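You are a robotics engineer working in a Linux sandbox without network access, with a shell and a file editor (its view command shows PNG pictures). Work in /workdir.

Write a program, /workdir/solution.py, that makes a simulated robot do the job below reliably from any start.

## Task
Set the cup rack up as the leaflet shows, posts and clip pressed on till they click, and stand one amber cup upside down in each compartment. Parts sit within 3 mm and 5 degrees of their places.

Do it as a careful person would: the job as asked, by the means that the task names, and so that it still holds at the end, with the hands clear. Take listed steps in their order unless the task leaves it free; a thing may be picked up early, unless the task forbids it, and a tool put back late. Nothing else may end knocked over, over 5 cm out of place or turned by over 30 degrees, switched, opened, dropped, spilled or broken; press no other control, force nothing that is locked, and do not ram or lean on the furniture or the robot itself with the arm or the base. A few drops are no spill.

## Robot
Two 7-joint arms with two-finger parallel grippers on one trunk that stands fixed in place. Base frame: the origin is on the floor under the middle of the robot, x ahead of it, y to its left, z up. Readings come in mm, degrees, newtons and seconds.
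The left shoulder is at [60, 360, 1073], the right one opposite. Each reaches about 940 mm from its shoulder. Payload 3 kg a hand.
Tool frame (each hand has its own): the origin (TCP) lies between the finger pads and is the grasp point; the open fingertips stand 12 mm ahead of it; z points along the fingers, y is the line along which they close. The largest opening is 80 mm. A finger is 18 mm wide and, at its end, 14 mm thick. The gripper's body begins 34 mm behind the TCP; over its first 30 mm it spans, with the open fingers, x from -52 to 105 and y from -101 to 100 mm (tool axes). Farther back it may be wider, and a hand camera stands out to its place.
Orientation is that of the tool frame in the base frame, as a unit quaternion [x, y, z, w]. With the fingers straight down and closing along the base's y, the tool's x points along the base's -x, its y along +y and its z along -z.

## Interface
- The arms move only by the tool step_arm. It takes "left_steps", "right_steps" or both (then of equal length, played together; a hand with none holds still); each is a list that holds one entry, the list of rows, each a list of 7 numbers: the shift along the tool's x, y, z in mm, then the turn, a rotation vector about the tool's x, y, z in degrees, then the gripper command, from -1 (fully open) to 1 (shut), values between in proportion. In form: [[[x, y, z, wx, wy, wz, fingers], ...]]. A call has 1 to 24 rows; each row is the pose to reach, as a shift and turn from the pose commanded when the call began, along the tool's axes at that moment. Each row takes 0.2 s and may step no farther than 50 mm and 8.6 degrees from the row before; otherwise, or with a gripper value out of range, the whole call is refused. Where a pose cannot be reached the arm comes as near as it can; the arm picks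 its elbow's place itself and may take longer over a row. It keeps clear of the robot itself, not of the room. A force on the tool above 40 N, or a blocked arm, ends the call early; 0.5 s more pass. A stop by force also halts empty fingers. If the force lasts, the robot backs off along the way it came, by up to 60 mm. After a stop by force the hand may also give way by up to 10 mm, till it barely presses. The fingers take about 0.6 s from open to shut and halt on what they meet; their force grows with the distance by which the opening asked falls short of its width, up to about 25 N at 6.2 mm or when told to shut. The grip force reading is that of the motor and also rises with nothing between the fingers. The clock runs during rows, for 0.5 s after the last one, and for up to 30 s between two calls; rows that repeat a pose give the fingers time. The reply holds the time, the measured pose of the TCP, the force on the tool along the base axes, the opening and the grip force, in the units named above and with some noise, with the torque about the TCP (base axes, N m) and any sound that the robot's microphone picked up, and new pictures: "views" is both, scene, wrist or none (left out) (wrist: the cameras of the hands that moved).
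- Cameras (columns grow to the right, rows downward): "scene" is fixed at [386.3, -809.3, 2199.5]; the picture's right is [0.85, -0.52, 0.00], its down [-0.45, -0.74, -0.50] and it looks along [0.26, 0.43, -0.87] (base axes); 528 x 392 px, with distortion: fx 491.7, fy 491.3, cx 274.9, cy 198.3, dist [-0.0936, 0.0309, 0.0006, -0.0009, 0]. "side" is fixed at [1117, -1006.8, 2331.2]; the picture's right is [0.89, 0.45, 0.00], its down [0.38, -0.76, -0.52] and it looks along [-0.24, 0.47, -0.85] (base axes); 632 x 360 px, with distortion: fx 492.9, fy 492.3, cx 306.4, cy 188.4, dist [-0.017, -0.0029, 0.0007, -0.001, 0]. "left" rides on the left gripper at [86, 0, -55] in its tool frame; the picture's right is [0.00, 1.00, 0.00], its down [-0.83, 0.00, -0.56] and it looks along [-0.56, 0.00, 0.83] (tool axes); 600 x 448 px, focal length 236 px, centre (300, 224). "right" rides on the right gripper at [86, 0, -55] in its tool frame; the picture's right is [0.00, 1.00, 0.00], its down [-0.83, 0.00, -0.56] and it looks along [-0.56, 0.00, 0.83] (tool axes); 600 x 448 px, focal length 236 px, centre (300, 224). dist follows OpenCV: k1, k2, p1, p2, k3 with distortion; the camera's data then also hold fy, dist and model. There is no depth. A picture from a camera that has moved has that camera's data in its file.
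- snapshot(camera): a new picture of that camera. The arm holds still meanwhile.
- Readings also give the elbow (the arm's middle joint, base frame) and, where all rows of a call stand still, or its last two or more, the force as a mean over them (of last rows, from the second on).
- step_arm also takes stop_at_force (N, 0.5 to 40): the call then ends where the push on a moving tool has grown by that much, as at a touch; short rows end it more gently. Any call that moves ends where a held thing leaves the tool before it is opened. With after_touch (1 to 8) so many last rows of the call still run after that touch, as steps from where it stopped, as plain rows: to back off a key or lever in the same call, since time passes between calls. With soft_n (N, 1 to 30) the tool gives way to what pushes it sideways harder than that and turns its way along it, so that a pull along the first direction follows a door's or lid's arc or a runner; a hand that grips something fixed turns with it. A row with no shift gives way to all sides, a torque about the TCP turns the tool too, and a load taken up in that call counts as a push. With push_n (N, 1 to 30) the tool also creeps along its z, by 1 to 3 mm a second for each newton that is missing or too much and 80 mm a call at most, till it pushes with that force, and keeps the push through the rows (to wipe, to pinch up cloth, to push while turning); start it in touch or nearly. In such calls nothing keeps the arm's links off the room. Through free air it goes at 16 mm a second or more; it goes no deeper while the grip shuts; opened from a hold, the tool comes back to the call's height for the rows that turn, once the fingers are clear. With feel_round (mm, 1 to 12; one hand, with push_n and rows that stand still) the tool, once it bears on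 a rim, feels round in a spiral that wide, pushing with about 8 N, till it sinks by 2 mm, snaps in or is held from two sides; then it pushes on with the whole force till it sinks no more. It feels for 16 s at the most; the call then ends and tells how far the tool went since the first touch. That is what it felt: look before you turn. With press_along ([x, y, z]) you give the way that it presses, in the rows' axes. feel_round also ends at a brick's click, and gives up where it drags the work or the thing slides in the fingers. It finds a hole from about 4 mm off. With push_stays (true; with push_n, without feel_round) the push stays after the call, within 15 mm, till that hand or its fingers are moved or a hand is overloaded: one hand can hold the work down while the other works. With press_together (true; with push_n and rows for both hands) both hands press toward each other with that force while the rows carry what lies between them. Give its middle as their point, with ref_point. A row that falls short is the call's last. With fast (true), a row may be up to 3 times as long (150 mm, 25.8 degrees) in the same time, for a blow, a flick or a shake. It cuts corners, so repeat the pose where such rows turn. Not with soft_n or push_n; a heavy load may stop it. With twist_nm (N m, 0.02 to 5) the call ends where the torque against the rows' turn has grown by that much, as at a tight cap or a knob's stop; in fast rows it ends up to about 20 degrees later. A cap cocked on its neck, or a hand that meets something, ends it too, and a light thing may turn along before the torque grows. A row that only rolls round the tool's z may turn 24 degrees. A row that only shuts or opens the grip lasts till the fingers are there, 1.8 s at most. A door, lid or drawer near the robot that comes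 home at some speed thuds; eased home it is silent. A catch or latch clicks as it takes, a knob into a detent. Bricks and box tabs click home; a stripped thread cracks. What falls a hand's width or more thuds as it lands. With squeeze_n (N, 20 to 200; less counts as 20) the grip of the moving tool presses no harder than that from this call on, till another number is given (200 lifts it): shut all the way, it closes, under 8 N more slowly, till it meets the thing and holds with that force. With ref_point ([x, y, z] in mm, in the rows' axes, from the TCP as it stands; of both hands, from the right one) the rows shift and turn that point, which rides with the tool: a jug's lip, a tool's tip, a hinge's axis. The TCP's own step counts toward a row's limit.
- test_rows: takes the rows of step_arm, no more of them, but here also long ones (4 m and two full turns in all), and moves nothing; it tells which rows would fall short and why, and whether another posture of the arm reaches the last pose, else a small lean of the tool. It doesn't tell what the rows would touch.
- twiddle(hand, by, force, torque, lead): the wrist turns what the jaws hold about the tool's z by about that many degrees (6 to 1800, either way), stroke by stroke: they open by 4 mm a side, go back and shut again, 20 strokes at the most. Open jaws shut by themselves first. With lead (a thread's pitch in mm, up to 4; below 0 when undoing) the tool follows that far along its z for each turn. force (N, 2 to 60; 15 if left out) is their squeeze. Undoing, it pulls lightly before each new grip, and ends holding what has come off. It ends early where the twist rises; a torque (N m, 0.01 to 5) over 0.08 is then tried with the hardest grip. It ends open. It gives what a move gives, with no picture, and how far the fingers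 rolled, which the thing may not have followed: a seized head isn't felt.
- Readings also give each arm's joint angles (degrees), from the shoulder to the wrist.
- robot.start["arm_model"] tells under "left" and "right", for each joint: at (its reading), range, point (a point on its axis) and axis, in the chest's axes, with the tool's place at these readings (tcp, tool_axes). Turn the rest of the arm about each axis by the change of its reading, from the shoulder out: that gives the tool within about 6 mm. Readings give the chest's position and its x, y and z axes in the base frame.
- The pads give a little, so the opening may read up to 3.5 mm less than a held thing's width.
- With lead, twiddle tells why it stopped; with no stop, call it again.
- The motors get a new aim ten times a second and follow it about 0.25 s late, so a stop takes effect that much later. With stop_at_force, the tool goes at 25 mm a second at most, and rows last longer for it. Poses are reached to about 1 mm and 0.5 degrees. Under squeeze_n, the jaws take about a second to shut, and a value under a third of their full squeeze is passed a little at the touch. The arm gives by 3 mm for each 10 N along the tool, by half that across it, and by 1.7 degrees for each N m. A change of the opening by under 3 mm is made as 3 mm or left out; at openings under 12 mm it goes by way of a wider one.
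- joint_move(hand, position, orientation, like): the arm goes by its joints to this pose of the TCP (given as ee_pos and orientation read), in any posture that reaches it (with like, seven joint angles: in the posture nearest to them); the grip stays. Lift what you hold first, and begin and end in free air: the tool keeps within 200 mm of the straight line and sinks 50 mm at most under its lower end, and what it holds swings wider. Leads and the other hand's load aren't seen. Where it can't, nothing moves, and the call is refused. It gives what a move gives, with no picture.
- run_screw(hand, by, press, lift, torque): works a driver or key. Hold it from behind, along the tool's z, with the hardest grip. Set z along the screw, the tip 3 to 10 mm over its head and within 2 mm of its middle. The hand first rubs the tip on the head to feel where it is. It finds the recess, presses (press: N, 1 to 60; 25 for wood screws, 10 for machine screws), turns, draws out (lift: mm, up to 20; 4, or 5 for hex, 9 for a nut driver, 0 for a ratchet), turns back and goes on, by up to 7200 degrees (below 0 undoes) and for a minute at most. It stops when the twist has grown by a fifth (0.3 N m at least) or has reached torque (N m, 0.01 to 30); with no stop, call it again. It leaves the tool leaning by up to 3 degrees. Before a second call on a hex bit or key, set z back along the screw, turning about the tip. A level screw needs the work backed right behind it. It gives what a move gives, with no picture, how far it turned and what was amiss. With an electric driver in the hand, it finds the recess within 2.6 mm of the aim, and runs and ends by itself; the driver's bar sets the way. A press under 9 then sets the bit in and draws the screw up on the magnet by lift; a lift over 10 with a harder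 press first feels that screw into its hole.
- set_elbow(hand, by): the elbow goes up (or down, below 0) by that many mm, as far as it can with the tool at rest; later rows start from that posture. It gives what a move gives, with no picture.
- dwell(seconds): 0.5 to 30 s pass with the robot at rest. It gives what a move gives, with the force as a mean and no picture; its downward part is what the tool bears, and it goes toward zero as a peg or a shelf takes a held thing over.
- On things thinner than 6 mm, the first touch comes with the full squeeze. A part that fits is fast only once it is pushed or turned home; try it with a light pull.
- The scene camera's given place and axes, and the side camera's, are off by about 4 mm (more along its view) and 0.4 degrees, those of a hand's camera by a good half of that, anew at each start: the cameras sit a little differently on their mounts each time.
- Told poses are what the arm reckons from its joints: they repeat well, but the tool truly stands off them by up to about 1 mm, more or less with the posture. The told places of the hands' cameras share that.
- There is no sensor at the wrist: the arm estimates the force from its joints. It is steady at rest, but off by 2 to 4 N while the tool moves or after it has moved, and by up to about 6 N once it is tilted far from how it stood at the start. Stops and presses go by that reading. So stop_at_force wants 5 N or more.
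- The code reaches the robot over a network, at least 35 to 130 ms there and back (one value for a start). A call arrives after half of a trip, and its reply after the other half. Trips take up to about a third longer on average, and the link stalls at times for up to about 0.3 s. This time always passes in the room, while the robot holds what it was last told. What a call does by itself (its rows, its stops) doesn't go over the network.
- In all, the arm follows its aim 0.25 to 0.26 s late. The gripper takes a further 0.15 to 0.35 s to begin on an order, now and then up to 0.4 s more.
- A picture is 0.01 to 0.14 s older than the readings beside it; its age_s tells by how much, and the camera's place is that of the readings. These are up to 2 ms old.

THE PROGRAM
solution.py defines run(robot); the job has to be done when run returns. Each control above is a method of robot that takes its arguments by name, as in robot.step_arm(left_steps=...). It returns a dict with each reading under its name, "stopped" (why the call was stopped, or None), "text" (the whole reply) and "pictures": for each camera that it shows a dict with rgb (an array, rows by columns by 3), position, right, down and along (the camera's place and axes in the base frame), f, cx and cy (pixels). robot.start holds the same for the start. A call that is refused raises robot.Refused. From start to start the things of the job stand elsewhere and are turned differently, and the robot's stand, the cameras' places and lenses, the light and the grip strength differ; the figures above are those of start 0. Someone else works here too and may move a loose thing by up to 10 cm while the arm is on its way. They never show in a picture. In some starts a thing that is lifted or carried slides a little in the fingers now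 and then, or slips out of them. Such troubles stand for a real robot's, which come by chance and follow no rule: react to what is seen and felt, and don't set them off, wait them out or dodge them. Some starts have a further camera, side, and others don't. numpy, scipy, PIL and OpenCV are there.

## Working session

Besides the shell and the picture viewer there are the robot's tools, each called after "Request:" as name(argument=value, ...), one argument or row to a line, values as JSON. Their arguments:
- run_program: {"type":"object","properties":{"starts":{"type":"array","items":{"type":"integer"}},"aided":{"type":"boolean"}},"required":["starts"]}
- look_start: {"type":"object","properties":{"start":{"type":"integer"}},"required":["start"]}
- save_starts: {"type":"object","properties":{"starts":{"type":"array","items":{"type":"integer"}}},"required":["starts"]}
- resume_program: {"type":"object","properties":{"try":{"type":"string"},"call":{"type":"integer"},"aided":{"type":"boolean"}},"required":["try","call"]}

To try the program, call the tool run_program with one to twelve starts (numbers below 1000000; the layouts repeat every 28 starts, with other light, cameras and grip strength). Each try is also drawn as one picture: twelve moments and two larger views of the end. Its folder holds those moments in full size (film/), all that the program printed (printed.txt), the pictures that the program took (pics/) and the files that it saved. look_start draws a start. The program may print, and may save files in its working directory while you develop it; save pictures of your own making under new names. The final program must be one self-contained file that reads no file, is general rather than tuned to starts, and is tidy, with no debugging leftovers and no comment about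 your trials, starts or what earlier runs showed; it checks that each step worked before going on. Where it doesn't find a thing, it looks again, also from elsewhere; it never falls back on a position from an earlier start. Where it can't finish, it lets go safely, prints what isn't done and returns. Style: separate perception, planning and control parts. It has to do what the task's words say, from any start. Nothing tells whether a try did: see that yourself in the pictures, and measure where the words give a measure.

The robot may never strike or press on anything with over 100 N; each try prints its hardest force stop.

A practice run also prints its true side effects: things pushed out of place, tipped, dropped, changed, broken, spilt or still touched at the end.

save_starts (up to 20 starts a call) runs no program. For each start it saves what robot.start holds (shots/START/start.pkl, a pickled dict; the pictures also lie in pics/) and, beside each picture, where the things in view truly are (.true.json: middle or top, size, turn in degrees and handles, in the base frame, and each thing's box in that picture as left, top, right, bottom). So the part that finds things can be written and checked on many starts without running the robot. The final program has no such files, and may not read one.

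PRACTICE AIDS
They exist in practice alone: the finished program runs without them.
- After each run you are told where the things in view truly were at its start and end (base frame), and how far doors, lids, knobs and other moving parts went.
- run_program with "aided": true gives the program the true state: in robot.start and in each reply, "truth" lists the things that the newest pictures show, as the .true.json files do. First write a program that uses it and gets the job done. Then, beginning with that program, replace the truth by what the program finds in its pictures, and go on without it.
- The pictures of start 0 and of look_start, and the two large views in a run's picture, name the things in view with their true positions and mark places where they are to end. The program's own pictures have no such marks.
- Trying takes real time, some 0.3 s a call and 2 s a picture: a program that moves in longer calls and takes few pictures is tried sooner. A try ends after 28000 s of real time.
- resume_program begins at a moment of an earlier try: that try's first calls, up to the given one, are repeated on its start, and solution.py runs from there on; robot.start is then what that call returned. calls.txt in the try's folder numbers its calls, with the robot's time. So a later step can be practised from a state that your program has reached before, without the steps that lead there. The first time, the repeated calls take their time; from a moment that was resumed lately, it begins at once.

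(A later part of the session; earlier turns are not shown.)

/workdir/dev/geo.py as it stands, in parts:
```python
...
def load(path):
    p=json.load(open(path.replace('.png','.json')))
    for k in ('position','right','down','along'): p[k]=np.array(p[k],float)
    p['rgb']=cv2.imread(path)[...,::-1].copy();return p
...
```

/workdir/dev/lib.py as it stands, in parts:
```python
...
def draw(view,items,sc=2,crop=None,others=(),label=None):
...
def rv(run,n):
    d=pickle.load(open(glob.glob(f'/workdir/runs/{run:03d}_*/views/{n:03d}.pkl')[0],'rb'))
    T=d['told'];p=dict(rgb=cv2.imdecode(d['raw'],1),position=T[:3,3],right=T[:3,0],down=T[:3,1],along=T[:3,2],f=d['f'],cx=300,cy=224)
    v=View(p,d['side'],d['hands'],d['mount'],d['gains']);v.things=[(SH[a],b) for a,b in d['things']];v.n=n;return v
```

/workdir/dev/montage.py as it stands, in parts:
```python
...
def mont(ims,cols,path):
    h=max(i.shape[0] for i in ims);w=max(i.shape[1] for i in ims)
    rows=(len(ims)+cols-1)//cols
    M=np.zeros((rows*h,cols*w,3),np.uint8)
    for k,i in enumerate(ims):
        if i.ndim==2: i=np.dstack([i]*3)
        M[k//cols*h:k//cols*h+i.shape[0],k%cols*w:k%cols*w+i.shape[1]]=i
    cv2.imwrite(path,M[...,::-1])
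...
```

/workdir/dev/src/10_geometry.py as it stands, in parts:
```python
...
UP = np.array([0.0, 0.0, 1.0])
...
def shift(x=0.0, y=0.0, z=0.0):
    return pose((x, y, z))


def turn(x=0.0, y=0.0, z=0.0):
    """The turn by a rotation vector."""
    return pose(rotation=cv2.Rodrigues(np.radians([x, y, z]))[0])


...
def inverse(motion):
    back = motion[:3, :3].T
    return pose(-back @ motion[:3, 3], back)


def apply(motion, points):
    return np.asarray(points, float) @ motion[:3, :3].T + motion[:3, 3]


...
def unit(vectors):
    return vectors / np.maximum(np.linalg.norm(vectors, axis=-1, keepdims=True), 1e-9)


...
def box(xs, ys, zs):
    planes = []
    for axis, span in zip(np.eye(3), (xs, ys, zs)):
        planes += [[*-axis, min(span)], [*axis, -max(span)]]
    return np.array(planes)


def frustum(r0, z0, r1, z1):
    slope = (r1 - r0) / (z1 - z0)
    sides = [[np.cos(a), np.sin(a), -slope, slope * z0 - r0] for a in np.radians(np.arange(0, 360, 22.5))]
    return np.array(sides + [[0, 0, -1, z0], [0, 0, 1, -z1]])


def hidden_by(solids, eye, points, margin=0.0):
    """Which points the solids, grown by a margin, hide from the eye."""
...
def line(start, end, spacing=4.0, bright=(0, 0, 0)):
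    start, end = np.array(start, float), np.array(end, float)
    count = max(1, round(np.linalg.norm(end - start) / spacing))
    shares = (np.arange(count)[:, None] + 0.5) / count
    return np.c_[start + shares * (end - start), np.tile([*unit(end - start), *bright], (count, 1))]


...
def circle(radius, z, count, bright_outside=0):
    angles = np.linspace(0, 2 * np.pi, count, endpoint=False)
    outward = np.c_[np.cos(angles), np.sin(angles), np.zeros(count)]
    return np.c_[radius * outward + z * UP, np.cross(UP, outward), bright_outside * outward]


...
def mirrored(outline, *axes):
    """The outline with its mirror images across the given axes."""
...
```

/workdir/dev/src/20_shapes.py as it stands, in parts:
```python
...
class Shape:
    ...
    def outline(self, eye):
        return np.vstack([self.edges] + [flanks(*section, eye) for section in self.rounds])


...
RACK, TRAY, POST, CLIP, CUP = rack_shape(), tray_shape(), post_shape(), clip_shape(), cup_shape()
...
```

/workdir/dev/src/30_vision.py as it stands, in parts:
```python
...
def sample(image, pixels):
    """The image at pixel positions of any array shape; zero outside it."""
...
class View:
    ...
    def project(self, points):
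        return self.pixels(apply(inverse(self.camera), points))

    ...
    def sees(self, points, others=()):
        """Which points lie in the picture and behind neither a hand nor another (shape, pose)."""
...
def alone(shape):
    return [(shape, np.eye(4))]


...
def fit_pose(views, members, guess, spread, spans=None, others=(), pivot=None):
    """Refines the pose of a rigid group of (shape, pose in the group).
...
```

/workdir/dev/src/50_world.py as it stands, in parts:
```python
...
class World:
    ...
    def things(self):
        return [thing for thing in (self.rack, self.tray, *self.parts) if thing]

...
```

```bash
cd /workdir/runs/006_start0; ls; grep -n "==" log.txt | cut -c1-150; sed -n '/== far right post/,/== near left post/p' log.txt | cut -c1-190 | head -60
```

```text
calls.txt
film
film.png
log.txt
pics
printed.txt
solution.py
views
33:== far long divider ('right', np.float64(14.58755772387132), np.float64(12.098787789197644), np.float64(-270.930125295062), np.float64(-270.1996503
64:== near long divider ('left', np.float64(1.2756396663550467), np.float64(0.10969475738411916), np.float64(-91.11801671186176), np.float64(-90.13667
94:== left short divider ('left', np.float64(1.1155816069396398), np.float64(0.053846755473614394), np.float64(-90.89966670395292), np.float64(-0.0874
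123:== right short divider ('left', np.float64(16.31744055746247), np.float64(11.86420279028502), np.float64(-90.89846641961307), np.float64(-0.108891
153:== far right post ('right', np.float64(0.08199874023330278), np.float64(0.5292873134878846), np.float64(-315.9560337716175), np.float64(-345.12268
189:== far left post ('right', np.float64(4.852073766479726), np.float64(15.952769081445098), np.float64(-315.98414011977223), np.float64(-330.0261185
223:== near left post ('left', np.float64(0.37895957869764807), np.float64(0.09465908161857328), np.float64(-45.61172218971066), np.float64(-30.336189
256:== near right post ('left', np.float64(3.721943038581771), np.float64(7.880929317793431), np.float64(-0.7975292442274622), np.float64(-45.36844523
292:== clip ('left', np.float64(1.1234235988434513), np.float64(0.12628000820672014), np.float64(-90.93715595313301), np.float64(-90.33041541818322), 
325:== far left cup ('right', np.float64(1.7342925587430558), np.float64(5.0), np.float64(-30.00000000000003), np.float64(-330.2549212203089), np.floa
349:== far middle cup ('right', np.float64(0.29915128661245394), np.float64(0.0), np.float64(-30.00000000000003), np.float64(-330.3358386188622), np.f
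372:== far right cup ('right', np.float64(0.6683629496539619), np.float64(0.0), np.float64(-30.00000000000003), np.float64(-30.32921004424341), np.flo
394:== middle left cup ('right', np.float64(0.05002065277081938), np.float64(0.0), np.float64(0.0), np.float64(-330.3064464933384), np.float64(170.612
418:== middle middle cup ('right', np.float64(0.3460315162551504), np.float64(0.0), np.float64(-30.00000000000003), np.float64(-330.2589482872886), np
441:== middle right cup ('right', np.float64(0.18308279569991381), np.float64(0.0), np.float64(0.0), np.float64(-330.3045806852989), np.float64(90.781
463:== near left cup ('right', np.float64(3.1444483663498453), np.float64(5.0), np.float64(-14.999999999999972), np.float64(-0.33436420728529015), np.
488:== near middle cup ('right', np.float64(3.1909553136316102), np.float64(10.000000000000028), np.float64(-14.999999999999972), np.float64(-330.2537
511:== near right cup ('right', np.float64(3.0530801447778395), np.float64(10.000000000000028), np.float64(-14.999999999999972), np.float64(-345.28301
== far right post ('right', np.float64(0.08199874023330278), np.float64(0.5292873134878846), np.float64(-315.9560337716175), np.float64(-345.1226862951301), np.float64(46.95323107240688), np
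#90 t=162.5 w=170 travel L [580.1 109.1 935.5] gap 79.7 F [ 0.5 -3.3  0.2]  
#91 t=165.5 w=172 travel L [469.3 420.  981.8] gap 79.7 F [1.4 0.2 0.8]  
#92 t=170.1 w=175 travel R [619.6 146.6 846.6] gap 31.6 F [ 1.  -0.6 -0.3]  
#93 look right 
  track tray [720.06 183.26 741.35   0.01   0.08  -0.97] d [ 1.22  0.59  0.53  0.11 -0.44 -0.01] 0.37 459
  part [-0.57  0.14 -0.6   0.01 -0.01  0.  ] 0.29062235209497894 82 (0.9044299125671387, 1.0)
#94 t=172.7 w=177  R [621.6 147.4 801.9] gap 31.6 F [-0.9 -0.1 -1.2] {'stop_at_force': 10} 
#95 t=174.3 w=179 set_fingers R [621.6 147.5 802. ] gap 17.1 F [-0.7 -0.2 -1.4]  
#96 t=176.0 w=181  R [621.3 146.9 826.4] gap 17.1 F [ 1.5  0.5 -0.8]  
#97 t=179.8 w=185 travel R [708.3 -45.5 918.1] gap 17.1 F [-0.9  0.1 -0.3]  
#98 t=183.4 w=188 travel R [ 799.2 -247.5  858.7] gap 17.1 F [ 1.8  0.  -0.2]  
#99 t=186.8 w=191 travel L [548.9  51.  995.6] gap 79.7 F [ 1.2 -0.9  0.9]  
#100 look right 
#101 look left 
  track rack [ 694.43 -121.26  741.57    0.06   -0.     -0.03] d [-0.46  0.28  0.91  0.02  0.08  0.09] 0.48 1973
  track rack [ 695.74 -121.65  740.92   -0.02    0.03   -0.04] d [ 1.3  -0.39 -0.65 -0.08  0.03 -0.01] 0.53 859
  held [-0.28  0.03 -0.46  0.01 -0.83  0.  ] 0.48 80 [0.86 0.25 0.73 0.46 0.96 1.  ]
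  off [-0.71 -1.15 13.92  0.77 -0.56  0.  ]
#102 t=189.3 w=195  R [ 801.  -245.6  858.9] gap 17.1 F [ 0.4 -0.1 -0.7]  
#103 look right 
#104 look left 
  track rack [ 694.5  -121.35  741.49    0.06   -0.01   -0.04] d [-1.24  0.3   0.57  0.08 -0.04  0.01] 0.47 1974
  track rack [ 695.47 -121.61  741.05    0.01    0.03   -0.04] d [ 0.97 -0.26 -0.43 -0.05  0.04 -0.01] 0.5 885
  held [ 0.58 -0.51 -0.34  0.07  0.05 -0.  ] 0.45 80 [0.89 0.24 0.76 0.45 1.03 1.  ]
  off [-0.39  0.55 14.21  0.14 -0.12  0.  ]
#105 t=191.9 w=198  R [ 801.8 -247.2  846.4] gap 17.1 F [0.4 0.6 0. ] {'stop_at_force': 8} {'stopped': "stopped in row 7 (right hand): the force on the tool changed by as much as was asked; 
  left [ 1.05 -0.87  1.71 -0.34 -0.06 -0.11]
#106 t=194.4 w=202  R [ 801.9 -246.7  844.9] gap 17.1 F [-8.6 -2.3 19.5] {'stop_at_force': 30} {'heard': 'snap'}
  left [ 1.05 -0.26  0.21 -0.2  -0.24  0.  ]
#107 t=196.0 w=204  R [ 801.9 -246.7  844.9] gap 17.1 F [-1.6 -2.2  9.1]  
#108 t=198.0 w=206 set_fingers R [ 801.7 -246.7  844.9] gap 28.2 F [-1.2 -1.7 -0.1]  
#109 t=199.8 w=207  R [ 801.6 -247.2  899.4] gap 28.2 F [-0.7  0.2 -1.6]  
#110 look right 
  track rack [ 696.07 -121.66  740.83    0.05   -0.01   -0.02] d [ 0.61 -0.05 -0.23  0.03 -0.03  0.03] 0.47 1287
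  seated [ 0.27  0.52 -1.82 -0.09  0.3  -0.  ] 0.55 68
== far left post ('right', np.float64(4.852073766479726), np.float64(15.952769081445098), np.float64(-315.98414011977223), np.float64(-330.02611854445047), np.float64(62.84617116643369), np.
#111 t=203.6 w=210 travel L [469.8 420.4 979.6] gap 79.7 F [ 0.9 -0.9  0.5]  
#112 t=208.4 w=213 travel R [622.  197.3 846.6] gap 32.2 F [ 0.9 -0.5 -0.6]  
#113 look right 
  track tray [721.03 184.88 740.07  -0.07   0.07  -0.61] d [ 0.95  1.63 -1.28 -0.08 -0.02  0.35] 0.46 440
  part [ 0.6   0.44 -0.83  0.01 -0.03  0.  ] 0.38362950826253656 78 (0.9592716693878174, 1.0)
#114 t=211.1 w=216  R [622.4 197.5 799.9] gap 32.2 F [ 1.   0.6 -0.6] {'stop_at_force': 10} 
#115 t=212.7 w=217 set_fingers R [622.3 197.4 799.8] gap 17.1 F [ 0.9  0.5 -0.7]  
#116 t=214.4 w=218  R [621.9 197.4 824.4] gap 17.1 F [-0.4 -1.1 -1. ]  
#117 t=219.6 w=223 travel R [801.4   3.9 860.9] gap 17.1 F [ 1.4  0.1 -1.4]  
#118 t=223.0 w=226 travel L [550.2  51.7 995.1] gap 79.7 F [-0.1 -1.5  1.3]  
#119 look right 
#120 look left 
  track rack [ 694.85 -121.52  741.25    0.09    0.02    0.05] d [-1.22  0.13  0.43  0.05  0.03  0.07] 0.49 1976
  track rack [ 694.95 -122.14  740.99    0.13    0.09   -0.12] d [ 0.1  -0.62 -0.26  0.04  0.07 -0.17] 0.48 374
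  held [ 1.88 -0.2  -3.77 -0.13 -0.28  0.04] 0.37 88 [0.78 0.25 0.6  0.49 1.18 0.97]
  off [ 0.07  0.36 19.47  0.6  -0.38  0.  ]
#121 t=225.4 w=229  R [801.7   3.9 855.7] gap 17.1 F [ 1.6 -0.7 -0.8]  
#122 look right 
#123 look left 
  track rack [ 694.81 -121.6   741.29    0.1     0.02    0.05] d [-0.14  0.54  0.29 -0.04 -0.07  0.17] 0.48 1965
  track rack [ 695.02 -121.99  740.96    0.13    0.1    -0.13] d [ 0.21 -0.39 -0.32  0.03  0.08 -0.18] 0.46 373
  held [ 0.26 -0.   -0.22  0.01 -0.47 -0.  ] 0.36 88 [0.7  0.23 0.56 0.51 1.18 0.97]
  off [-0.44  0.62 14.27  0.5  -0.46  0.  ]
```

```bash
cd /workdir/dev; cat montage.py v.py geo.py; cat /workdir/shots/0/pics/000_scene.true.json | python3 -c "
import json,sys
d=json.load(sys.stdin)
for t in d['things']: print({k:v for k,v in t.items() if k!='box'})" | cut -c1-200 | awk 'NR<=8||NR>=15'
```

```text
import pickle,sys,numpy as np,cv2
def mont(ims,cols,path):
    h=max(i.shape[0] for i in ims);w=max(i.shape[1] for i in ims)
    rows=(len(ims)+cols-1)//cols
    M=np.zeros((rows*h,cols*w,3),np.uint8)
    for k,i in enumerate(ims):
        if i.ndim==2: i=np.dstack([i]*3)
        M[k//cols*h:k//cols*h+i.shape[0],k%cols*w:k%cols*w+i.shape[1]]=i
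    cv2.imwrite(path,M[...,::-1])
if __name__=='__main__':
    ims=[]
    for s in map(int,sys.argv[3:]):
        d=pickle.load(open(f'shots/{s}/start.pkl','rb'))
        im=d['pictures'][sys.argv[1]]['rgb'].copy()
        cv2.putText(im,str(s),(5,20),0,0.7,(255,255,0),2)
        ims.append(im)
    mont(ims,3,sys.argv[2])
#!/usr/bin/env python3
# usage: v.py out cols scale file[:x0,y0,x1,y1][:r] ...
import sys,cv2,numpy as np
sys.path.insert(0,'/workdir/dev')
from montage import mont
out,cols,sc=sys.argv[1],int(sys.argv[2]),float(sys.argv[3])
ims=[]
for a in sys.argv[4:]:
    pp=a.split(':');im=cv2.imread(pp[0])[...,::-1]
    for o in pp[1:]:
        if o=='r': im=im[::-1,::-1]
        else:
            x0,y0,x1,y1=map(int,o.split(','));im=im[y0:y1,x0:x1]
    im=cv2.resize(np.ascontiguousarray(im),None,fx=sc,fy=sc,interpolation=cv2.INTER_CUBIC if sc>=1 else cv2.INTER_AREA)
    cv2.putText(im,pp[0].split('/')[-1][:-4],(3,12),0,0.4,(255,255,0),1)
    ims.append(im)
mont(ims,cols,out)
import numpy as np, cv2, pickle, json
def ray(p,uv):
    uv=np.asarray(uv,float).reshape(-1,2)
    K=np.array([[p['f'],0,p['cx']],[0,p.get('fy',p['f']),p['cy']],[0,0,1]])
    n=cv2.undistortPoints(uv.reshape(-1,1,2),K,np.array(p.get('dist',[0]*5),float)).reshape(-1,2)
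    R=np.array([p['right'],p['down'],p['along']])
    d=np.c_[n,np.ones(len(n))]@R
    return d/np.linalg.norm(d,axis=1,keepdims=True)
def onz(p,uv,z):
    d=ray(p,uv);o=np.array(p['position'])
    return o+d*((z-o[2])/d[:,2])[:,None]
def tri(*obs):
    A=np.zeros((3,3));b=np.zeros(3)
    for p,uv in obs:
        d=ray(p,uv)[0];M=np.eye(3)-np.outer(d,d);A+=M;b+=M@np.array(p['position'])
    return np.linalg.solve(A,b)
def load(path):
    p=json.load(open(path.replace('.png','.json')))
    for k in ('position','right','down','along'): p[k]=np.array(p[k],float)
    p['rgb']=cv2.imread(path)[...,::-1].copy();return p
def proj(p,X):
    X=np.asarray(X,float);sh=X.shape[:-1]
    R=np.array([p['right'],p['down'],p['along']])
    c=(X.reshape(-1,3)-p['position'])@R.T
    x,y=c[:,0]/c[:,2],c[:,1]/c[:,2]
    if 'dist' in p:
        k1,k2,p1,p2,k3=p['dist'];r=x*x+y*y;g=1+k1*r+k2*r*r+k3*r**3
        x,y=x*g+2*p1*x*y+p2*(r+2*x*x),y*g+p1*(r+2*y*y)+2*p2*x*y
    return np.c_[p['f']*x+p['cx'],p.get('fy',p['f'])*y+p['cy']].reshape(*sh,2)
def ortho(p,O,A,B,ar,br,s,grid=10,off=-0.5):
    """plane O + a*A + b*B; a to the right, b upward"""
    a=np.arange(ar[0],ar[1],1/s);b=np.arange(br[1],br[0],-1/s)
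    X=np.array(O)+a[None,:,None]*np.array(A)+b[:,None,None]*np.array(B)
    uv=(proj(p,X)+off).astype(np.float32)
    im=cv2.remap(p['rgb'],uv[...,0],uv[...,1],cv2.INTER_CUBIC)
    ov=im.copy()
    if grid:
        for g in range(int(np.ceil(ar[0]/grid))*grid,int(ar[1]),grid):
            x=int(round((g-ar[0])*s));cv2.line(ov,(x,0),(x,9999),(0,255,255),1);cv2.putText(im,str(g),(x+1,10),0,0.35,(255,0,255),1)
        for g in range(int(np.ceil(br[0]/grid))*grid,int(br[1]),grid):
            y=int(round((br[1]-g)*s));cv2.line(ov,(0,y),(9999,y),(0,255,255),1);cv2.putText(im,str(g),(1,y-1),0,0.35,(255,0,255),1)
        im=cv2.addWeighted(im,0.78,ov,0.22,0)
    return im
def axes(yaw):
    a=np.radians(yaw);return np.array([np.cos(a),np.sin(a),0]),np.array([-np.sin(a),np.cos(a),0]),np.array([0,0,1.])
{'name': 'cup rack', 'centre': [769.0, -125.0, 771.0], 'size': [270.0, 230.0, 62.0], 'yaw': -96.0, 'tilt': 0, 'foot_top_z': [740.0, 802.0]}
{'name': 'long divider', 'centre': [739.0, 183.0, 770.0], 'size': [256.0, 4.0, 44.0], 'yaw': -91.0, 'tilt': 0, 'foot_top_z': [748.0, 792.0]}
{'name': 'long divider', 'centre': [787.0, 183.0, 770.0], 'size': [256.0, 4.0, 44.0], 'yaw': -91.0, 'tilt': 0, 'foot_top_z': [748.0, 792.0]}
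{'name': 'short divider', 'centre': [835.0, 182.0, 770.0], 'size': [216.0, 4.0, 44.0], 'yaw': -91.0, 'tilt': 0, 'foot_top_z': [748.0, 792.0]}
{'name': 'short divider', 'centre': [883.0, 181.0, 770.0], 'size': [216.0, 4.0, 44.0], 'yaw': -91.0, 'tilt': 0, 'foot_top_z': [748.0, 792.0]}
{'name': 'amber cup', 'centre': [855.0, -336.0, 796.0], 'size': [56.0, 56.0, 92.0], 'yaw': -90.0, 'tilt': 0, 'foot_top_z': [750.0, 842.0]}
{'name': 'amber cup', 'centre': [855.0, -420.0, 796.0], 'size': [56.0, 56.0, 92.0], 'yaw': -90.0, 'tilt': 0, 'foot_top_z': [750.0, 842.0]}
{'name': 'amber cup', 'centre': [855.0, -504.0, 796.0], 'size': [56.0, 56.0, 92.0], 'yaw': -90.0, 'tilt': 0, 'foot_top_z': [750.0, 842.0]}
{'name': 'stacking post', 'centre': [679.0, 296.0, 778.0], 'size': [18.0, 18.0, 60.0], 'yaw': -91.0, 'tilt': 0, 'foot_top_z': [748.0, 808.0]}
{'name': 'stacking post', 'centre': [678.0, 246.0, 778.0], 'size': [18.0, 18.0, 60.0], 'yaw': -91.0, 'tilt': 0, 'foot_top_z': [748.0, 808.0]}
```

```bash
cd /workdir/runs/006_start0; sed -n '/== clip/,/== far middle cup/p' log.txt | cut -c1-170 | grep -v track; ls views | tr '\n' ' ' | sed 's/.pkl//g'
```

```text
== clip ('left', np.float64(1.1234235988434513), np.float64(0.12628000820672014), np.float64(-90.93715595313301), np.float64(-90.33041541818322), np.float64(174.584815966
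#169 t=308.9 w=314 travel R [ 548.5 -300.5  996.4] gap 79.0 F [ -6.9 -16.9   2.9]  {'stops so far': '1, the hardest at 43 N'}
#170 t=312.5 w=316 travel L [608.3  78.2 831.2] gap 25.1 F [ 0.7  1.1 -0.3]  {'stops so far': '1, the hardest at 43 N'}
#171 look left 
  part [-3.58 -0.98  0.94  0.    0.04 -0.11] 0.3730822091975707 116 (0.9627893567085266, 1.0)
#172 t=315.5 w=318  L [622.5  82.5 776.4] gap 25.1 F [ 1.7 -1.7  1. ] {'stop_at_force': 10} {'stops so far': '1, the hardest at 43 N'}
#173 t=317.1 w=320 set_fingers L [622.7  82.7 776.3] gap 12.7 F [ 1.6 -1.8  0.8]  {'stops so far': '1, the hardest at 43 N'}
#174 t=318.9 w=322  L [622.5  82.7 801.5] gap 12.7 F [ 1.5 -2.6  1.3]  {'stops so far': '1, the hardest at 43 N'}
#175 t=323.6 w=327 travel L [ 584.3 -123.   835.9] gap 12.7 F [1.1 0.2 0.6]  {'stops so far': '1, the hardest at 43 N'}
#176 look left 
#177 look right 
  held [ 3.33 -0.04 -4.85  0.33  3.95 -0.06] 0.35 102 [0.65 0.21 0.43 0.43 0.5  0.65]
  off [-1.06  5.78 26.56  3.69 -0.01 -0.73]
#178 t=326.1 w=331  L [ 585.7 -126.8  829.8] gap 12.7 F [-0.4 -0.7  0.7]  {'stops so far': '1, the hardest at 43 N'}
#179 look left 
#180 look right 
  held [ 0.84 -0.02 -0.6  -0.11  0.2  -0.11] 0.4 103 [0.6  0.23 0.38 0.42 0.46 0.6 ]
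  off [ 0.21  1.2  20.67  0.34  0.13  0.54]
#181 t=328.9 w=335  L [ 585.7 -127.9  813.2] gap 12.7 F [-0.4 -1.9  0.6] {'stop_at_force': 8} {'stopped': "stopped in row 8 (left hand): the force on the tool changed by 
  left [ 0.36 -0.15  4.02 -0.31 -0.06 -0.34]
#182 t=331.9 w=340  L [ 585.9 -128.9  811.5] gap 12.7 F [-6.6  5.1 23.6] {'stop_at_force': 30} {'stops so far': '1, the hardest at 43 N'}
  left [ 0.64 -1.19  2.31 -0.39 -0.3  -0.26]
#183 t=333.5 w=342  L [ 586.  -129.   811.5] gap 12.7 F [-2.4  0.9 11.1]  {'stops so far': '1, the hardest at 43 N'}
#184 t=335.6 w=345 set_fingers L [ 585.9 -129.2  811.5] gap 21.7 F [ 0.  -1.7 -0.3]  {'stops so far': '1, the hardest at 43 N'}
#185 t=337.3 w=346  L [ 585.2 -128.   864.4] gap 21.7 F [ 0.2 -0.3  0.5]  {'stops so far': '1, the hardest at 43 N'}
#186 look left 
  seated [ 0.28 -0.5   4.16  0.08  0.02 -0.06] 0.47 92
== far left cup ('right', np.float64(1.7342925587430558), np.float64(5.0), np.float64(-30.00000000000003), np.float64(-330.2549212203089), np.float64(171.56136399407603),
#187 t=341.2 w=350 travel L [549.1  50.3 996.3] gap 80.0 F [ 0.4 -1.6  1.1]  {'stops so far': '1, the hardest at 43 N'}
#188 t=344.4 w=352 travel R [ 694.8 -503.9  879.4] gap 60.1 F [1.5 0.3 0.9]  {'stops so far': '1, the hardest at 43 N'}
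#189 look right 
  part [ 0.66 -0.1  -0.02 -0.02 -0.03  0.  ] 0.2647165473469722 147 (0.7268131375312805, 1.0)
#190 t=346.9 w=355  R [ 695.3 -504.1  834.1] gap 60.1 F [-0.3  0.7 -1.2] {'stop_at_force': 10} {'stops so far': '1, the hardest at 43 N'}
#191 t=348.8 w=358 set_fingers R [ 695.2 -504.1  833.9] gap 47.1 F [-0.4  0.8 -1.2]  {'stops so far': '1, the hardest at 43 N'}
#192 t=350.6 w=361  R [ 695.2 -503.9  858.7] gap 47.1 F [ 1.8 -0.3 -1.9]  {'stops so far': '1, the hardest at 43 N'}
#193 t=354.6 w=366 travel R [ 731.7 -274.8  947.8] gap 47.1 F [ 1.2 -0.9 -2.6]  {'stops so far': '1, the hardest at 43 N'}
#194 t=358.4 w=370 travel R [770.  -38.3 893.3] gap 47.1 F [ 2.  -0.5 -1.8]  {'stops so far': '1, the hardest at 43 N'}
#195 look right 
#196 look left 
  held [ 2.24  0.48 -0.88  0.5  -1.58 -0.04] 0.31 238 [0.25 0.16 0.19 0.22 0.23 1.  ]
  off [-1.06  0.81 62.92 -1.12 -0.92 -0.01]
#197 t=360.9 w=374  R [773.1 -37.  890. ] gap 47.1 F [ 0.2  0.7 -2.5]  {'stops so far': '1, the hardest at 43 N'}
#198 t=364.4 w=378  R [773.4 -37.6 830.6] gap 47.1 F [ 0.7 -0.1  3.4] {'stop_at_force': 8} {'stops so far': '1, the hardest at 43 N'}
  left [ 0.5  -0.36  0.23 -0.15 -0.43  0.01]
#199 t=366.4 w=380 set_fingers R [773.4 -37.7 830.5] gap 56.1 F [ 1.3  0.2 -2.3]  {'stops so far': '1, the hardest at 43 N'}
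#200 t=368.2 w=382  R [774.  -37.3 886.9] gap 56.1 F [ 1.1  0.2 -0.7]  {'stops so far': '1, the hardest at 43 N'}
#201 look right 
  seated [-0.28 -0.28  1.4  -0.92 -0.95 -0.  ] 0.36 137
== far middle cup ('right', np.float64(0.29915128661245394), np.float64(0.0), np.float64(-30.00000000000003), np.float64(-330.3358386188622), np.float64(76.8456225888375)
002 004 006 008 010 016 019 025 028 034 035 037 038 042 045 050 051 053 054 058 060 065 066 068 069 073 075 081 082 084 085 089 093 100 101 103 104 110 113 119 120 122 123 129 132 137 138 140 141 147 149 156 157 159 160 168 171 176 177 179 180 186 189 195 196 201 203 209 210 215 217 222 223 228 230 235 236 243 245 251 252 257 259 264 265 270 272 277 278 286 288 294 295 300 302 308 309 314 316 
```

```bash
cd /workdir/dev; cat >> lib.py <<'EOF'
def orth(v,O,A,B,ar,br,s,grid=10,label=None):
    a=np.arange(ar[0],ar[1],1/s);b=np.arange(br[1],br[0],-1/s)
    X=np.array(O)+a[None,:,None]*np.array(A)+b[:,None,None]*np.array(B)
    uv=v.project(X).astype(np.float32)
    im=cv2.remap(v.raw,uv[...,0],uv[...,1],cv2.INTER_CUBIC);ov=im.copy()
    if grid:
        for g in range(int(np.ceil(ar[0]/grid))*grid,int(ar[1]),grid):
            x=int(round((g-ar[0])*s));cv2.line(ov,(x,0),(x,9999),(0,255,255),1);cv2.putText(im,str(g),(x+1,10),0,0.35,(255,0,255),1)
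        for g in range(int(np.ceil(br[0]/grid))*grid,int(br[1]),grid):
            y=int(round((br[1]-g)*s));cv2.line(ov,(0,y),(9999,y),(0,255,255),1);cv2.putText(im,str(g),(1,y-1),0,0.35,(255,0,255),1)
        im=cv2.addWeighted(im,0.8,ov,0.2,0)
    if label is not None: cv2.putText(im,str(label),(3,im.shape[0]-4),0,0.45,(255,255,0),1)
    return im
def facing(v,O,ar,br,s,grid=10):
    d=unit((np.array(O)-v.eye)*[1,1,0]);return orth(v,O,np.cross(d,UP),UP,ar,br,s,grid,getattr(v,'n',''))
EOF
cat > /tmp/a.py <<'EOF'
from lib import *
ims=[]
for n,c in ((171,(619,82,765)),(177,(584,-123,820)),(180,(585,-125,815)),(186,(583,-124,800)),(196,(583,-124,800)),(179,(585,-125,815))):
    v=rv(6,n);d=np.linalg.norm(v.eye-c);sc=d/235*5.5
    ims.append(draw(v,[],sc,(c,400,360),label=n))
mont(ims,3,'/tmp/a.png')
EOF
python3 - < /tmp/a.py
```

```text
(no output)
```

View /tmp/a.png

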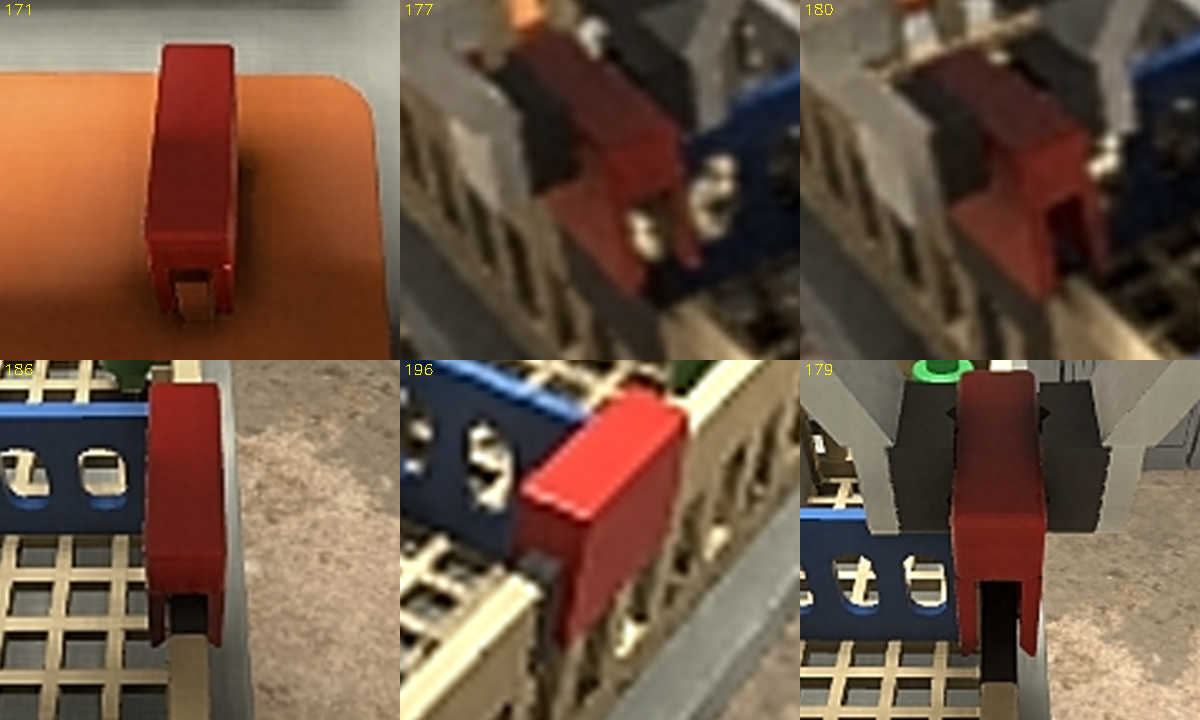

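```bash
cd /workdir/dev; cat >> lib.py <<'EOF'
def anchored(v,ref,members=None):
    """move the view's camera so that the rack it sees lies at ref"""
    r0=v.things[0][1];mem=members or alone(RACK)
    P,f=fit_pose([v],mem,r0,(4,4,3,.5,.5,2),(4,4,0,0,0,1.5),v.things[1:])
    M=ref@inverse(P);v.camera=M@v.camera;v.eye=v.camera[:3,3];v.hands={k:(M@t,g) for k,(t,g) in v.hands.items()};v.tool=M@v.tool
    v.things=[(s,ref@inverse(r0)@p) for s,p in v.things];v.sup=f.support;return v
def parfit(views,make,x0,place,sig,its=8,skip=None,tols=(2.5,2,1.5,1.2,1,.8,.7,.6)):
    """make(x)->Shape ; place(x,view)->pose"""
    x=np.array(x0,float);sig=np.array(sig,float)
    for it,tol in zip(range(its),tols):
        J=[];R=[];W=[]
        for v in views:
            sh=make(x);pl=place(x,v);eye=apply(inverse(pl),v.eye);o=sh.outline(eye)
            ok=~hidden_by(sh.solids,eye,o[:,:3],-0.25-0.012*sh.width)
            ok&=v.sees(apply(pl,o[:,:3]),[(s,p) for s,p in v.things if np.linalg.norm(p[:3,3]-pl[:3,3])>12 or s.name!=sh.name])
            px=v.project(apply(pl,o[:,:3]));al=unit(v.project(apply(pl,o[:,:3]+.1*o[:,3:6]))-px);ac=al[:,::-1]*[-1,1]
            j=np.zeros((len(o),len(x)))
            for k in range(len(x)):
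                x2=x.copy();x2[k]+=1e-3;p2=place(x2,v);o2=make(x2).outline(apply(inverse(p2),v.eye))
                if len(o2)==len(o): j[:,k]=((v.project(apply(p2,o2[:,:3]))-px)*ac).sum(1)/1e-3
            offs=np.arange(-7,7.01,.25);sp=px[:,None]+offs[:,None]*ac[:,None]
            c=sum(sample(v.rgb,sp+t*al[:,None]) for t in(-1,0,1))/3
            rise=np.linalg.norm(c[:,4:]-c[:,:-4],axis=2);of=offs[2:-2]
            st=rise**2/(rise**2+(5+.06*c[:,2:-2].mean(2))**2)*(rise>=maximum_filter1d(rise,11,axis=1))
            w=st*np.exp(-.5*(of/tol)**2);b=w.argmax(1);r=np.arange(len(b))
            J.append(j[ok]);R.append(of[b][ok]);W.append(w[r,b][ok])
        J=np.vstack(J);R=np.concatenate(R);W=np.concatenate(W)
        N=(J.T*W)@J+np.diag(sig**-2.);x=x+np.linalg.solve(N,(J.T*W)@R-(x-x0)/sig**2)
    return x,W.mean(),len(W),np.sqrt(np.diag(np.linalg.inv(N)))
def fixline(a,b,n):
    a,b=np.array(a,float),np.array(b,float);s=(np.arange(n)[:,None]+.5)/n
    return np.c_[a+s*(b-a),np.tile([*unit(b-a),0,0,0],(n,1))]
EOF
cat > /tmp/a.py <<'EOF'
from lib import *
ref=shift(700,-120,741)
ns=[186,196,210,223,236,252,265,278,295,309,316,201,215,228,243,257,270]
vs=[anchored(rv(6,n),ref) for n in ns]
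print([round(v.sup,2) for v in vs])
def make(x):
    W,L,H,G,S=x[:5]
    e=np.vstack([fixline((W,0,0),(W,L,0),8),fixline((W,L,0),(W,L,H),12),fixline((W,L,H),(W,0,H),10),fixline((0,L,H),(W,L,H),4),fixline((0,L,G),(S,L,G),2),fixline((S,L,3),(S,L,G),6)])
    return Shape('clip','red',[box((-W,W),(-L,L),(G,H)),box((S,W),(-L,L),(0,H)),box((-S,-W),(-L,L),(0,H))],mirrored(e,0,1),width=4)
place=lambda x,v: ref@shift(-112+x[5],x[6],46+x[7])@turn(x[8],x[9],0)
x,s,n,d=parfit(vs,make,[6.5,20,32,18,3.2,0,-5,0,0,0],place,[2,3,3,3,1,1,5,4,2,2])
print(x,s,n,d)
ims=[]
for v in vs:
    pl=place(x,v);c=pl[:3,3]+[0,0,15]
    if v.sees(c[None]+[0,0,15])[0]: ims.append(draw(v,[(make(x),pl)],np.linalg.norm(v.eye-c)/235*4.5,(c,300,300),[t for t in v.things if t[0] is not CLIP],v.n))
mont(ims[:2]+ims[-6:],4,'/tmp/a.png')
EOF
python3 - < /tmp/a.py
```

```text
[0.58, 0.57, 0.57, 0.57, 0.59, 0.59, 0.52, 0.54, 0.53, 0.51, 0.65, 0.66, 0.76, 0.72, 0.61, 0.71, 0.61]
[ 6.51 19.61 30.08 19.17  3.54  0.39 -6.51 -2.32 -0.3   0.43] 0.6712054115853017 1439 [0.03 0.07 0.37 0.44 0.14 0.07 0.13 0.35 0.26 0.15]
```

View /tmp/a.png

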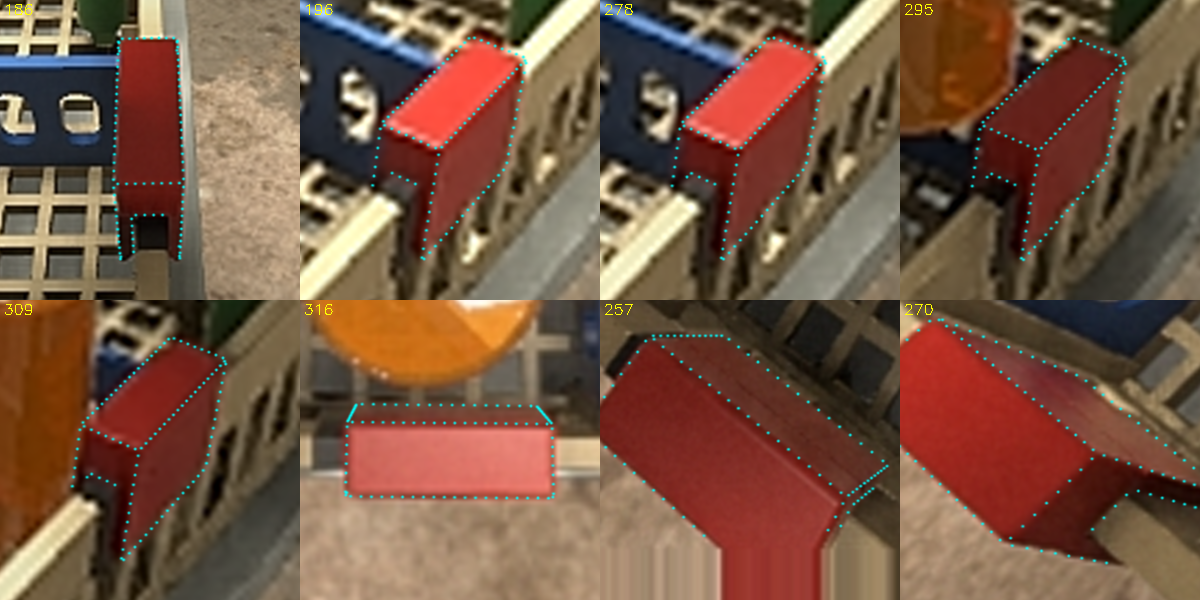

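```bash
cd /workdir/dev; cat > /tmp/a.py <<'EOF'
from lib import *
ref=shift(700,-120,741)
ns=[110,129,147,138,157,177,186,196,210,316,201,215,228,243,257,270,286,300,314]
vs=[anchored(rv(6,n),ref) for n in ns]
ims=[]
for v in vs:
    for c in ((105,-125),(105,125),(-105,125)):
        O=apply(ref,(*c,0));m=O+[0,0,90]
        if any(s is POST and np.linalg.norm(p[:2,3]-O[:2])<5 for s,p in v.things) and v.sees(np.array([m-[0,0,25],m+[0,0,20]]),[t for t in v.things if t[0] is CUP]).all():
            d=np.linalg.norm(v.eye-m);el=np.degrees(np.arcsin((v.eye[2]-m[2])/d))
            ims.append((d/np.cos(np.radians(el))**2,v.n,c,round(d),round(el),facing(v,O,(-20,20),(50,125),6,5)))
ims.sort(key=lambda t:t[0]);print([t[1:5] for t in ims[:10]])
mont([t[-1] for t in ims[:10]],5,'/tmp/a.png')
EOF
python3 - < /tmp/a.py
```

```text
[(300, (-105, 125), 205, 29), (129, (105, 125), 137, 45), (215, (105, -125), 176, 41), (243, (105, 125), 227, 32), (300, (105, -125), 289, 20), (186, (105, -125), 312, 15), (314, (-105, 125), 292, 33), (110, (105, -125), 152, 56), (286, (-105, 125), 122, 60), (177, (105, -125), 386, 28)]
```

View /tmp/a.png

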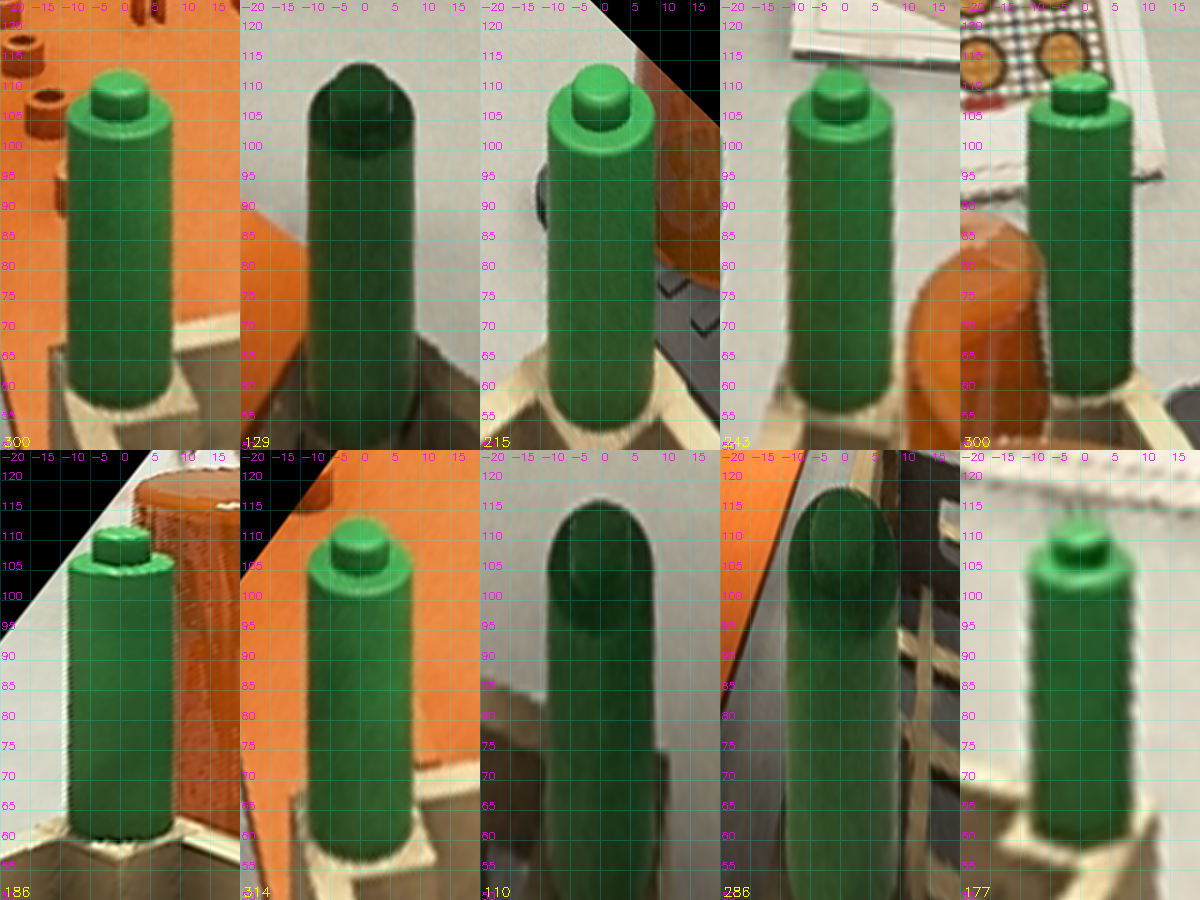

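```bash
cd /workdir/dev; cat > /tmp/a.py <<'EOF'
from lib import *
ims=[]
for n in (104,123,141,103,122,140,93,132):
    v=rv(6,n);hold=[s for s in v.hands if v.hands[s][1]<40][0];c=v.hands[hold][0][:3,3]-[0,0,35 if n>95 and n!=132 else 70];d=np.linalg.norm(v.eye-c)
    ims.append(draw(v,[],d/235*3.2,(c,300,330),label=n))
for n in (189,195,196,201):
    v=rv(6,n);c=v.hands['right'][0][:3,3]-[0,0,35 if n in(195,196) else 80];d=np.linalg.norm(v.eye-c)
    ims.append(draw(v,[],d/235*2.6,(c,300,330),label=n))
mont(ims,4,'/tmp/a.png')
EOF
python3 - < /tmp/a.py
```

```text
(no output)
```

View /tmp/a.png

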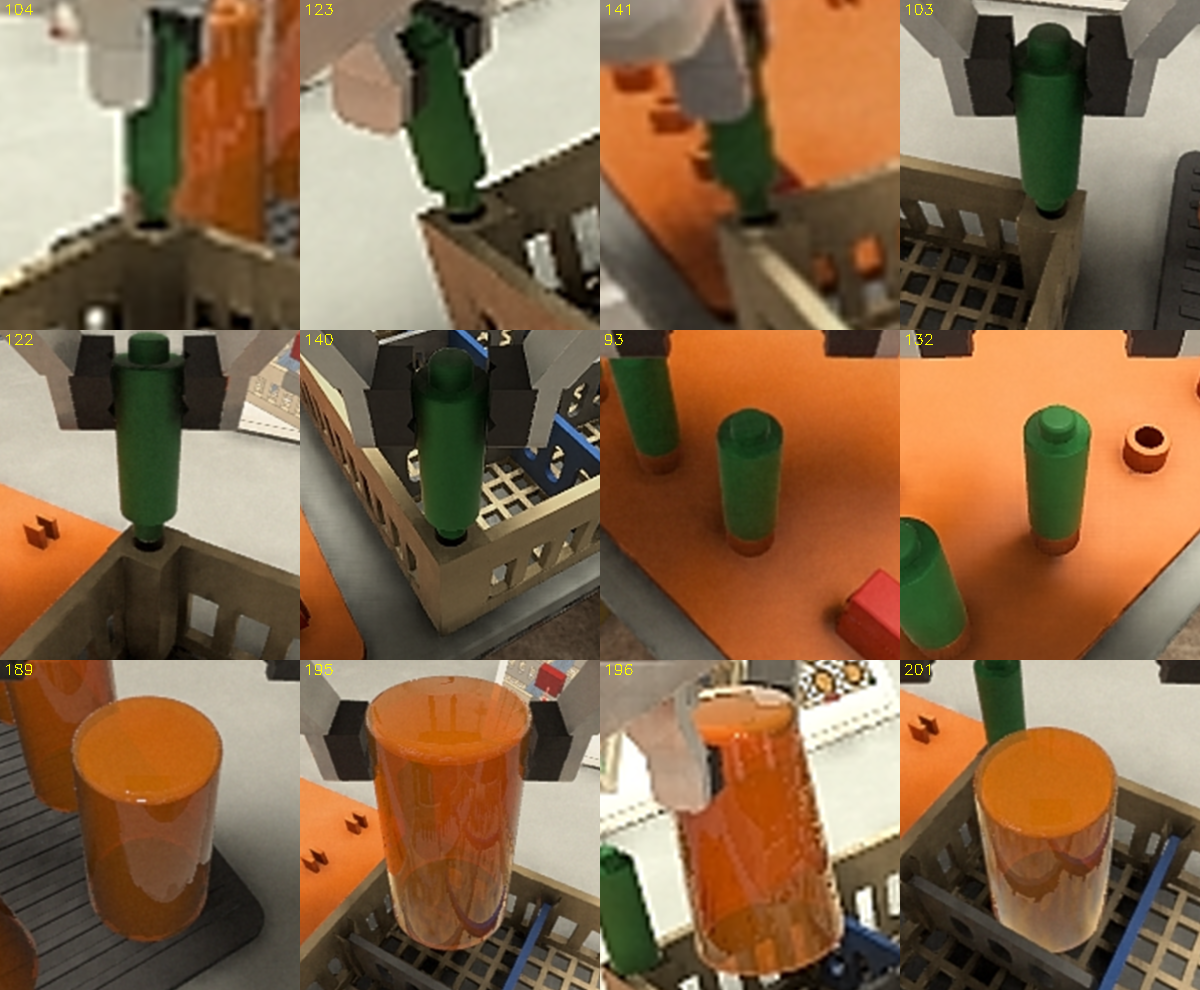

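```bash
cd /workdir/dev; cat > /tmp/a.py <<'EOF'
from lib import *
# cups on the mat: true places known
vs=[rv(6,n) for n in (189,203,217,230,245,259,272,288,302,2,4,100,110)]
import copy
items=[]
for v in vs:
    for s,p in v.things:
        if s is CUP and p[1,3]<-300 and p[2,3]<755 and not(v.n>232 and np.linalg.norm(p[:2,3]-v.tool[:2,3])>20):
            u=copy.copy(v);u.cup=p;items.append(u)
print(len(items))
def make(x):
    r0,r1,H,rt,zt=x[:5]
    class S(Shape):
        def outline(self,eye):
            sl=(r1-r0)/H;c=(r0+sl*eye[2])/np.hypot(*eye[:2]);an=np.arctan2(eye[1],eye[0])+np.array([-1,1])*np.arccos(np.clip(c,-1,1))
            return np.vstack([self.edges]+[fixline((r0*c,r0*s,0),(r1*c,r1*s,H),30) for c,s in zip(np.cos(an),np.sin(an))])
    return S('cup','amber',[frustum(r0-.5,0,min(r1,rt),min(H,zt))],np.vstack([circle(x[7],x[8],48),circle(rt,zt,48)]),width=46)
place=lambda x,v: shift(x[5],x[6],1)@v.cup
x,s,n,d=parfit(items,make,[28,23,92,23,91.5,0,0,28,0],place,[2,2,.01,2,2,1,1,1,2])
print(x,s,n,d)
ims=[]
for v in items:
    pl=place(x,v);c=pl[:3,3]+[0,0,50]
    if np.linalg.norm(pl[:2,3]-v.tool[:2,3])<20: ims.append(draw(v,[(make(x),pl)],np.linalg.norm(v.eye-c)/235*2.8,(c,300,360),[],v.n))
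ims=ims[:4]
ref=shift(700,-120,741)
vs=[anchored(rv(6,n),ref) for n in [110,129,147,186,316,201,215,228,243,257,270,286,300,314]]
items=[]
for v in vs:
    for c in ((105,-125),(105,125),(-105,125)):
        O=ref@shift(*c,51)
        if any(s is POST and np.linalg.norm(p[:2,3]-O[:2,3])<5 for s,p in v.things):
            u=copy.copy(v);u.c=c;items.append(u)
def make(x):
    r,z0,z1,rs,rn,zn=x[:6]
    class S(Shape):
        def outline(self,eye):
            c=r/np.hypot(*eye[:2]);an=np.arctan2(eye[1],eye[0])+np.array([-1,1])*np.arccos(np.clip(c,-1,1))
            return np.vstack([self.edges]+[fixline((r*c,r*s,z0),(r*c,r*s,z1),16) for c,s in zip(np.cos(an),np.sin(an))])
    return S('post','green',[frustum(rs,z0,rs,z1),frustum(rn,z1,rn,zn)],np.vstack([circle(r,z0,24),circle(rs,z1,24),circle(rn,zn,16)]),width=18)
place=lambda x,v: ref@shift(v.c[0]+x[6]*np.sign(v.c[0]),v.c[1]+x[7]*np.sign(v.c[1]),51)
x,s,n,d=parfit(items,make,[9,11,55,9,4.8,60,0,0],place,[1,2,2,1,1,2,1,1])
print(x,s,n,d)
for v in sorted(items,key=lambda v:np.linalg.norm(v.eye-place(x,v)[:3,3]))[:9]:
    pl=place(x,v);c=pl[:3,3]+[0,0,35]
    if v.sees(c[None])[0]: ims.append(draw(v,[(make(x),pl)],np.linalg.norm(v.eye-c)/235*5.5,(c,300,360),[],v.n))
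mont(ims[:8],4,'/tmp/a.png')
EOF
python3 - < /tmp/a.py
```

```text
53
[27.92 22.75 92.   22.94 91.03  0.08  0.15 27.98  1.58] 0.5571096159231445 3822 [0.04 0.03 0.01 0.02 0.04 0.02 0.02 0.05 0.14]
[ 8.79 11.   55.27  8.81  4.7  60.15  0.06  0.03] 0.7334788915174908 1197 [0.03 2.   0.06 0.05 0.06 0.06 0.04 0.04]
```

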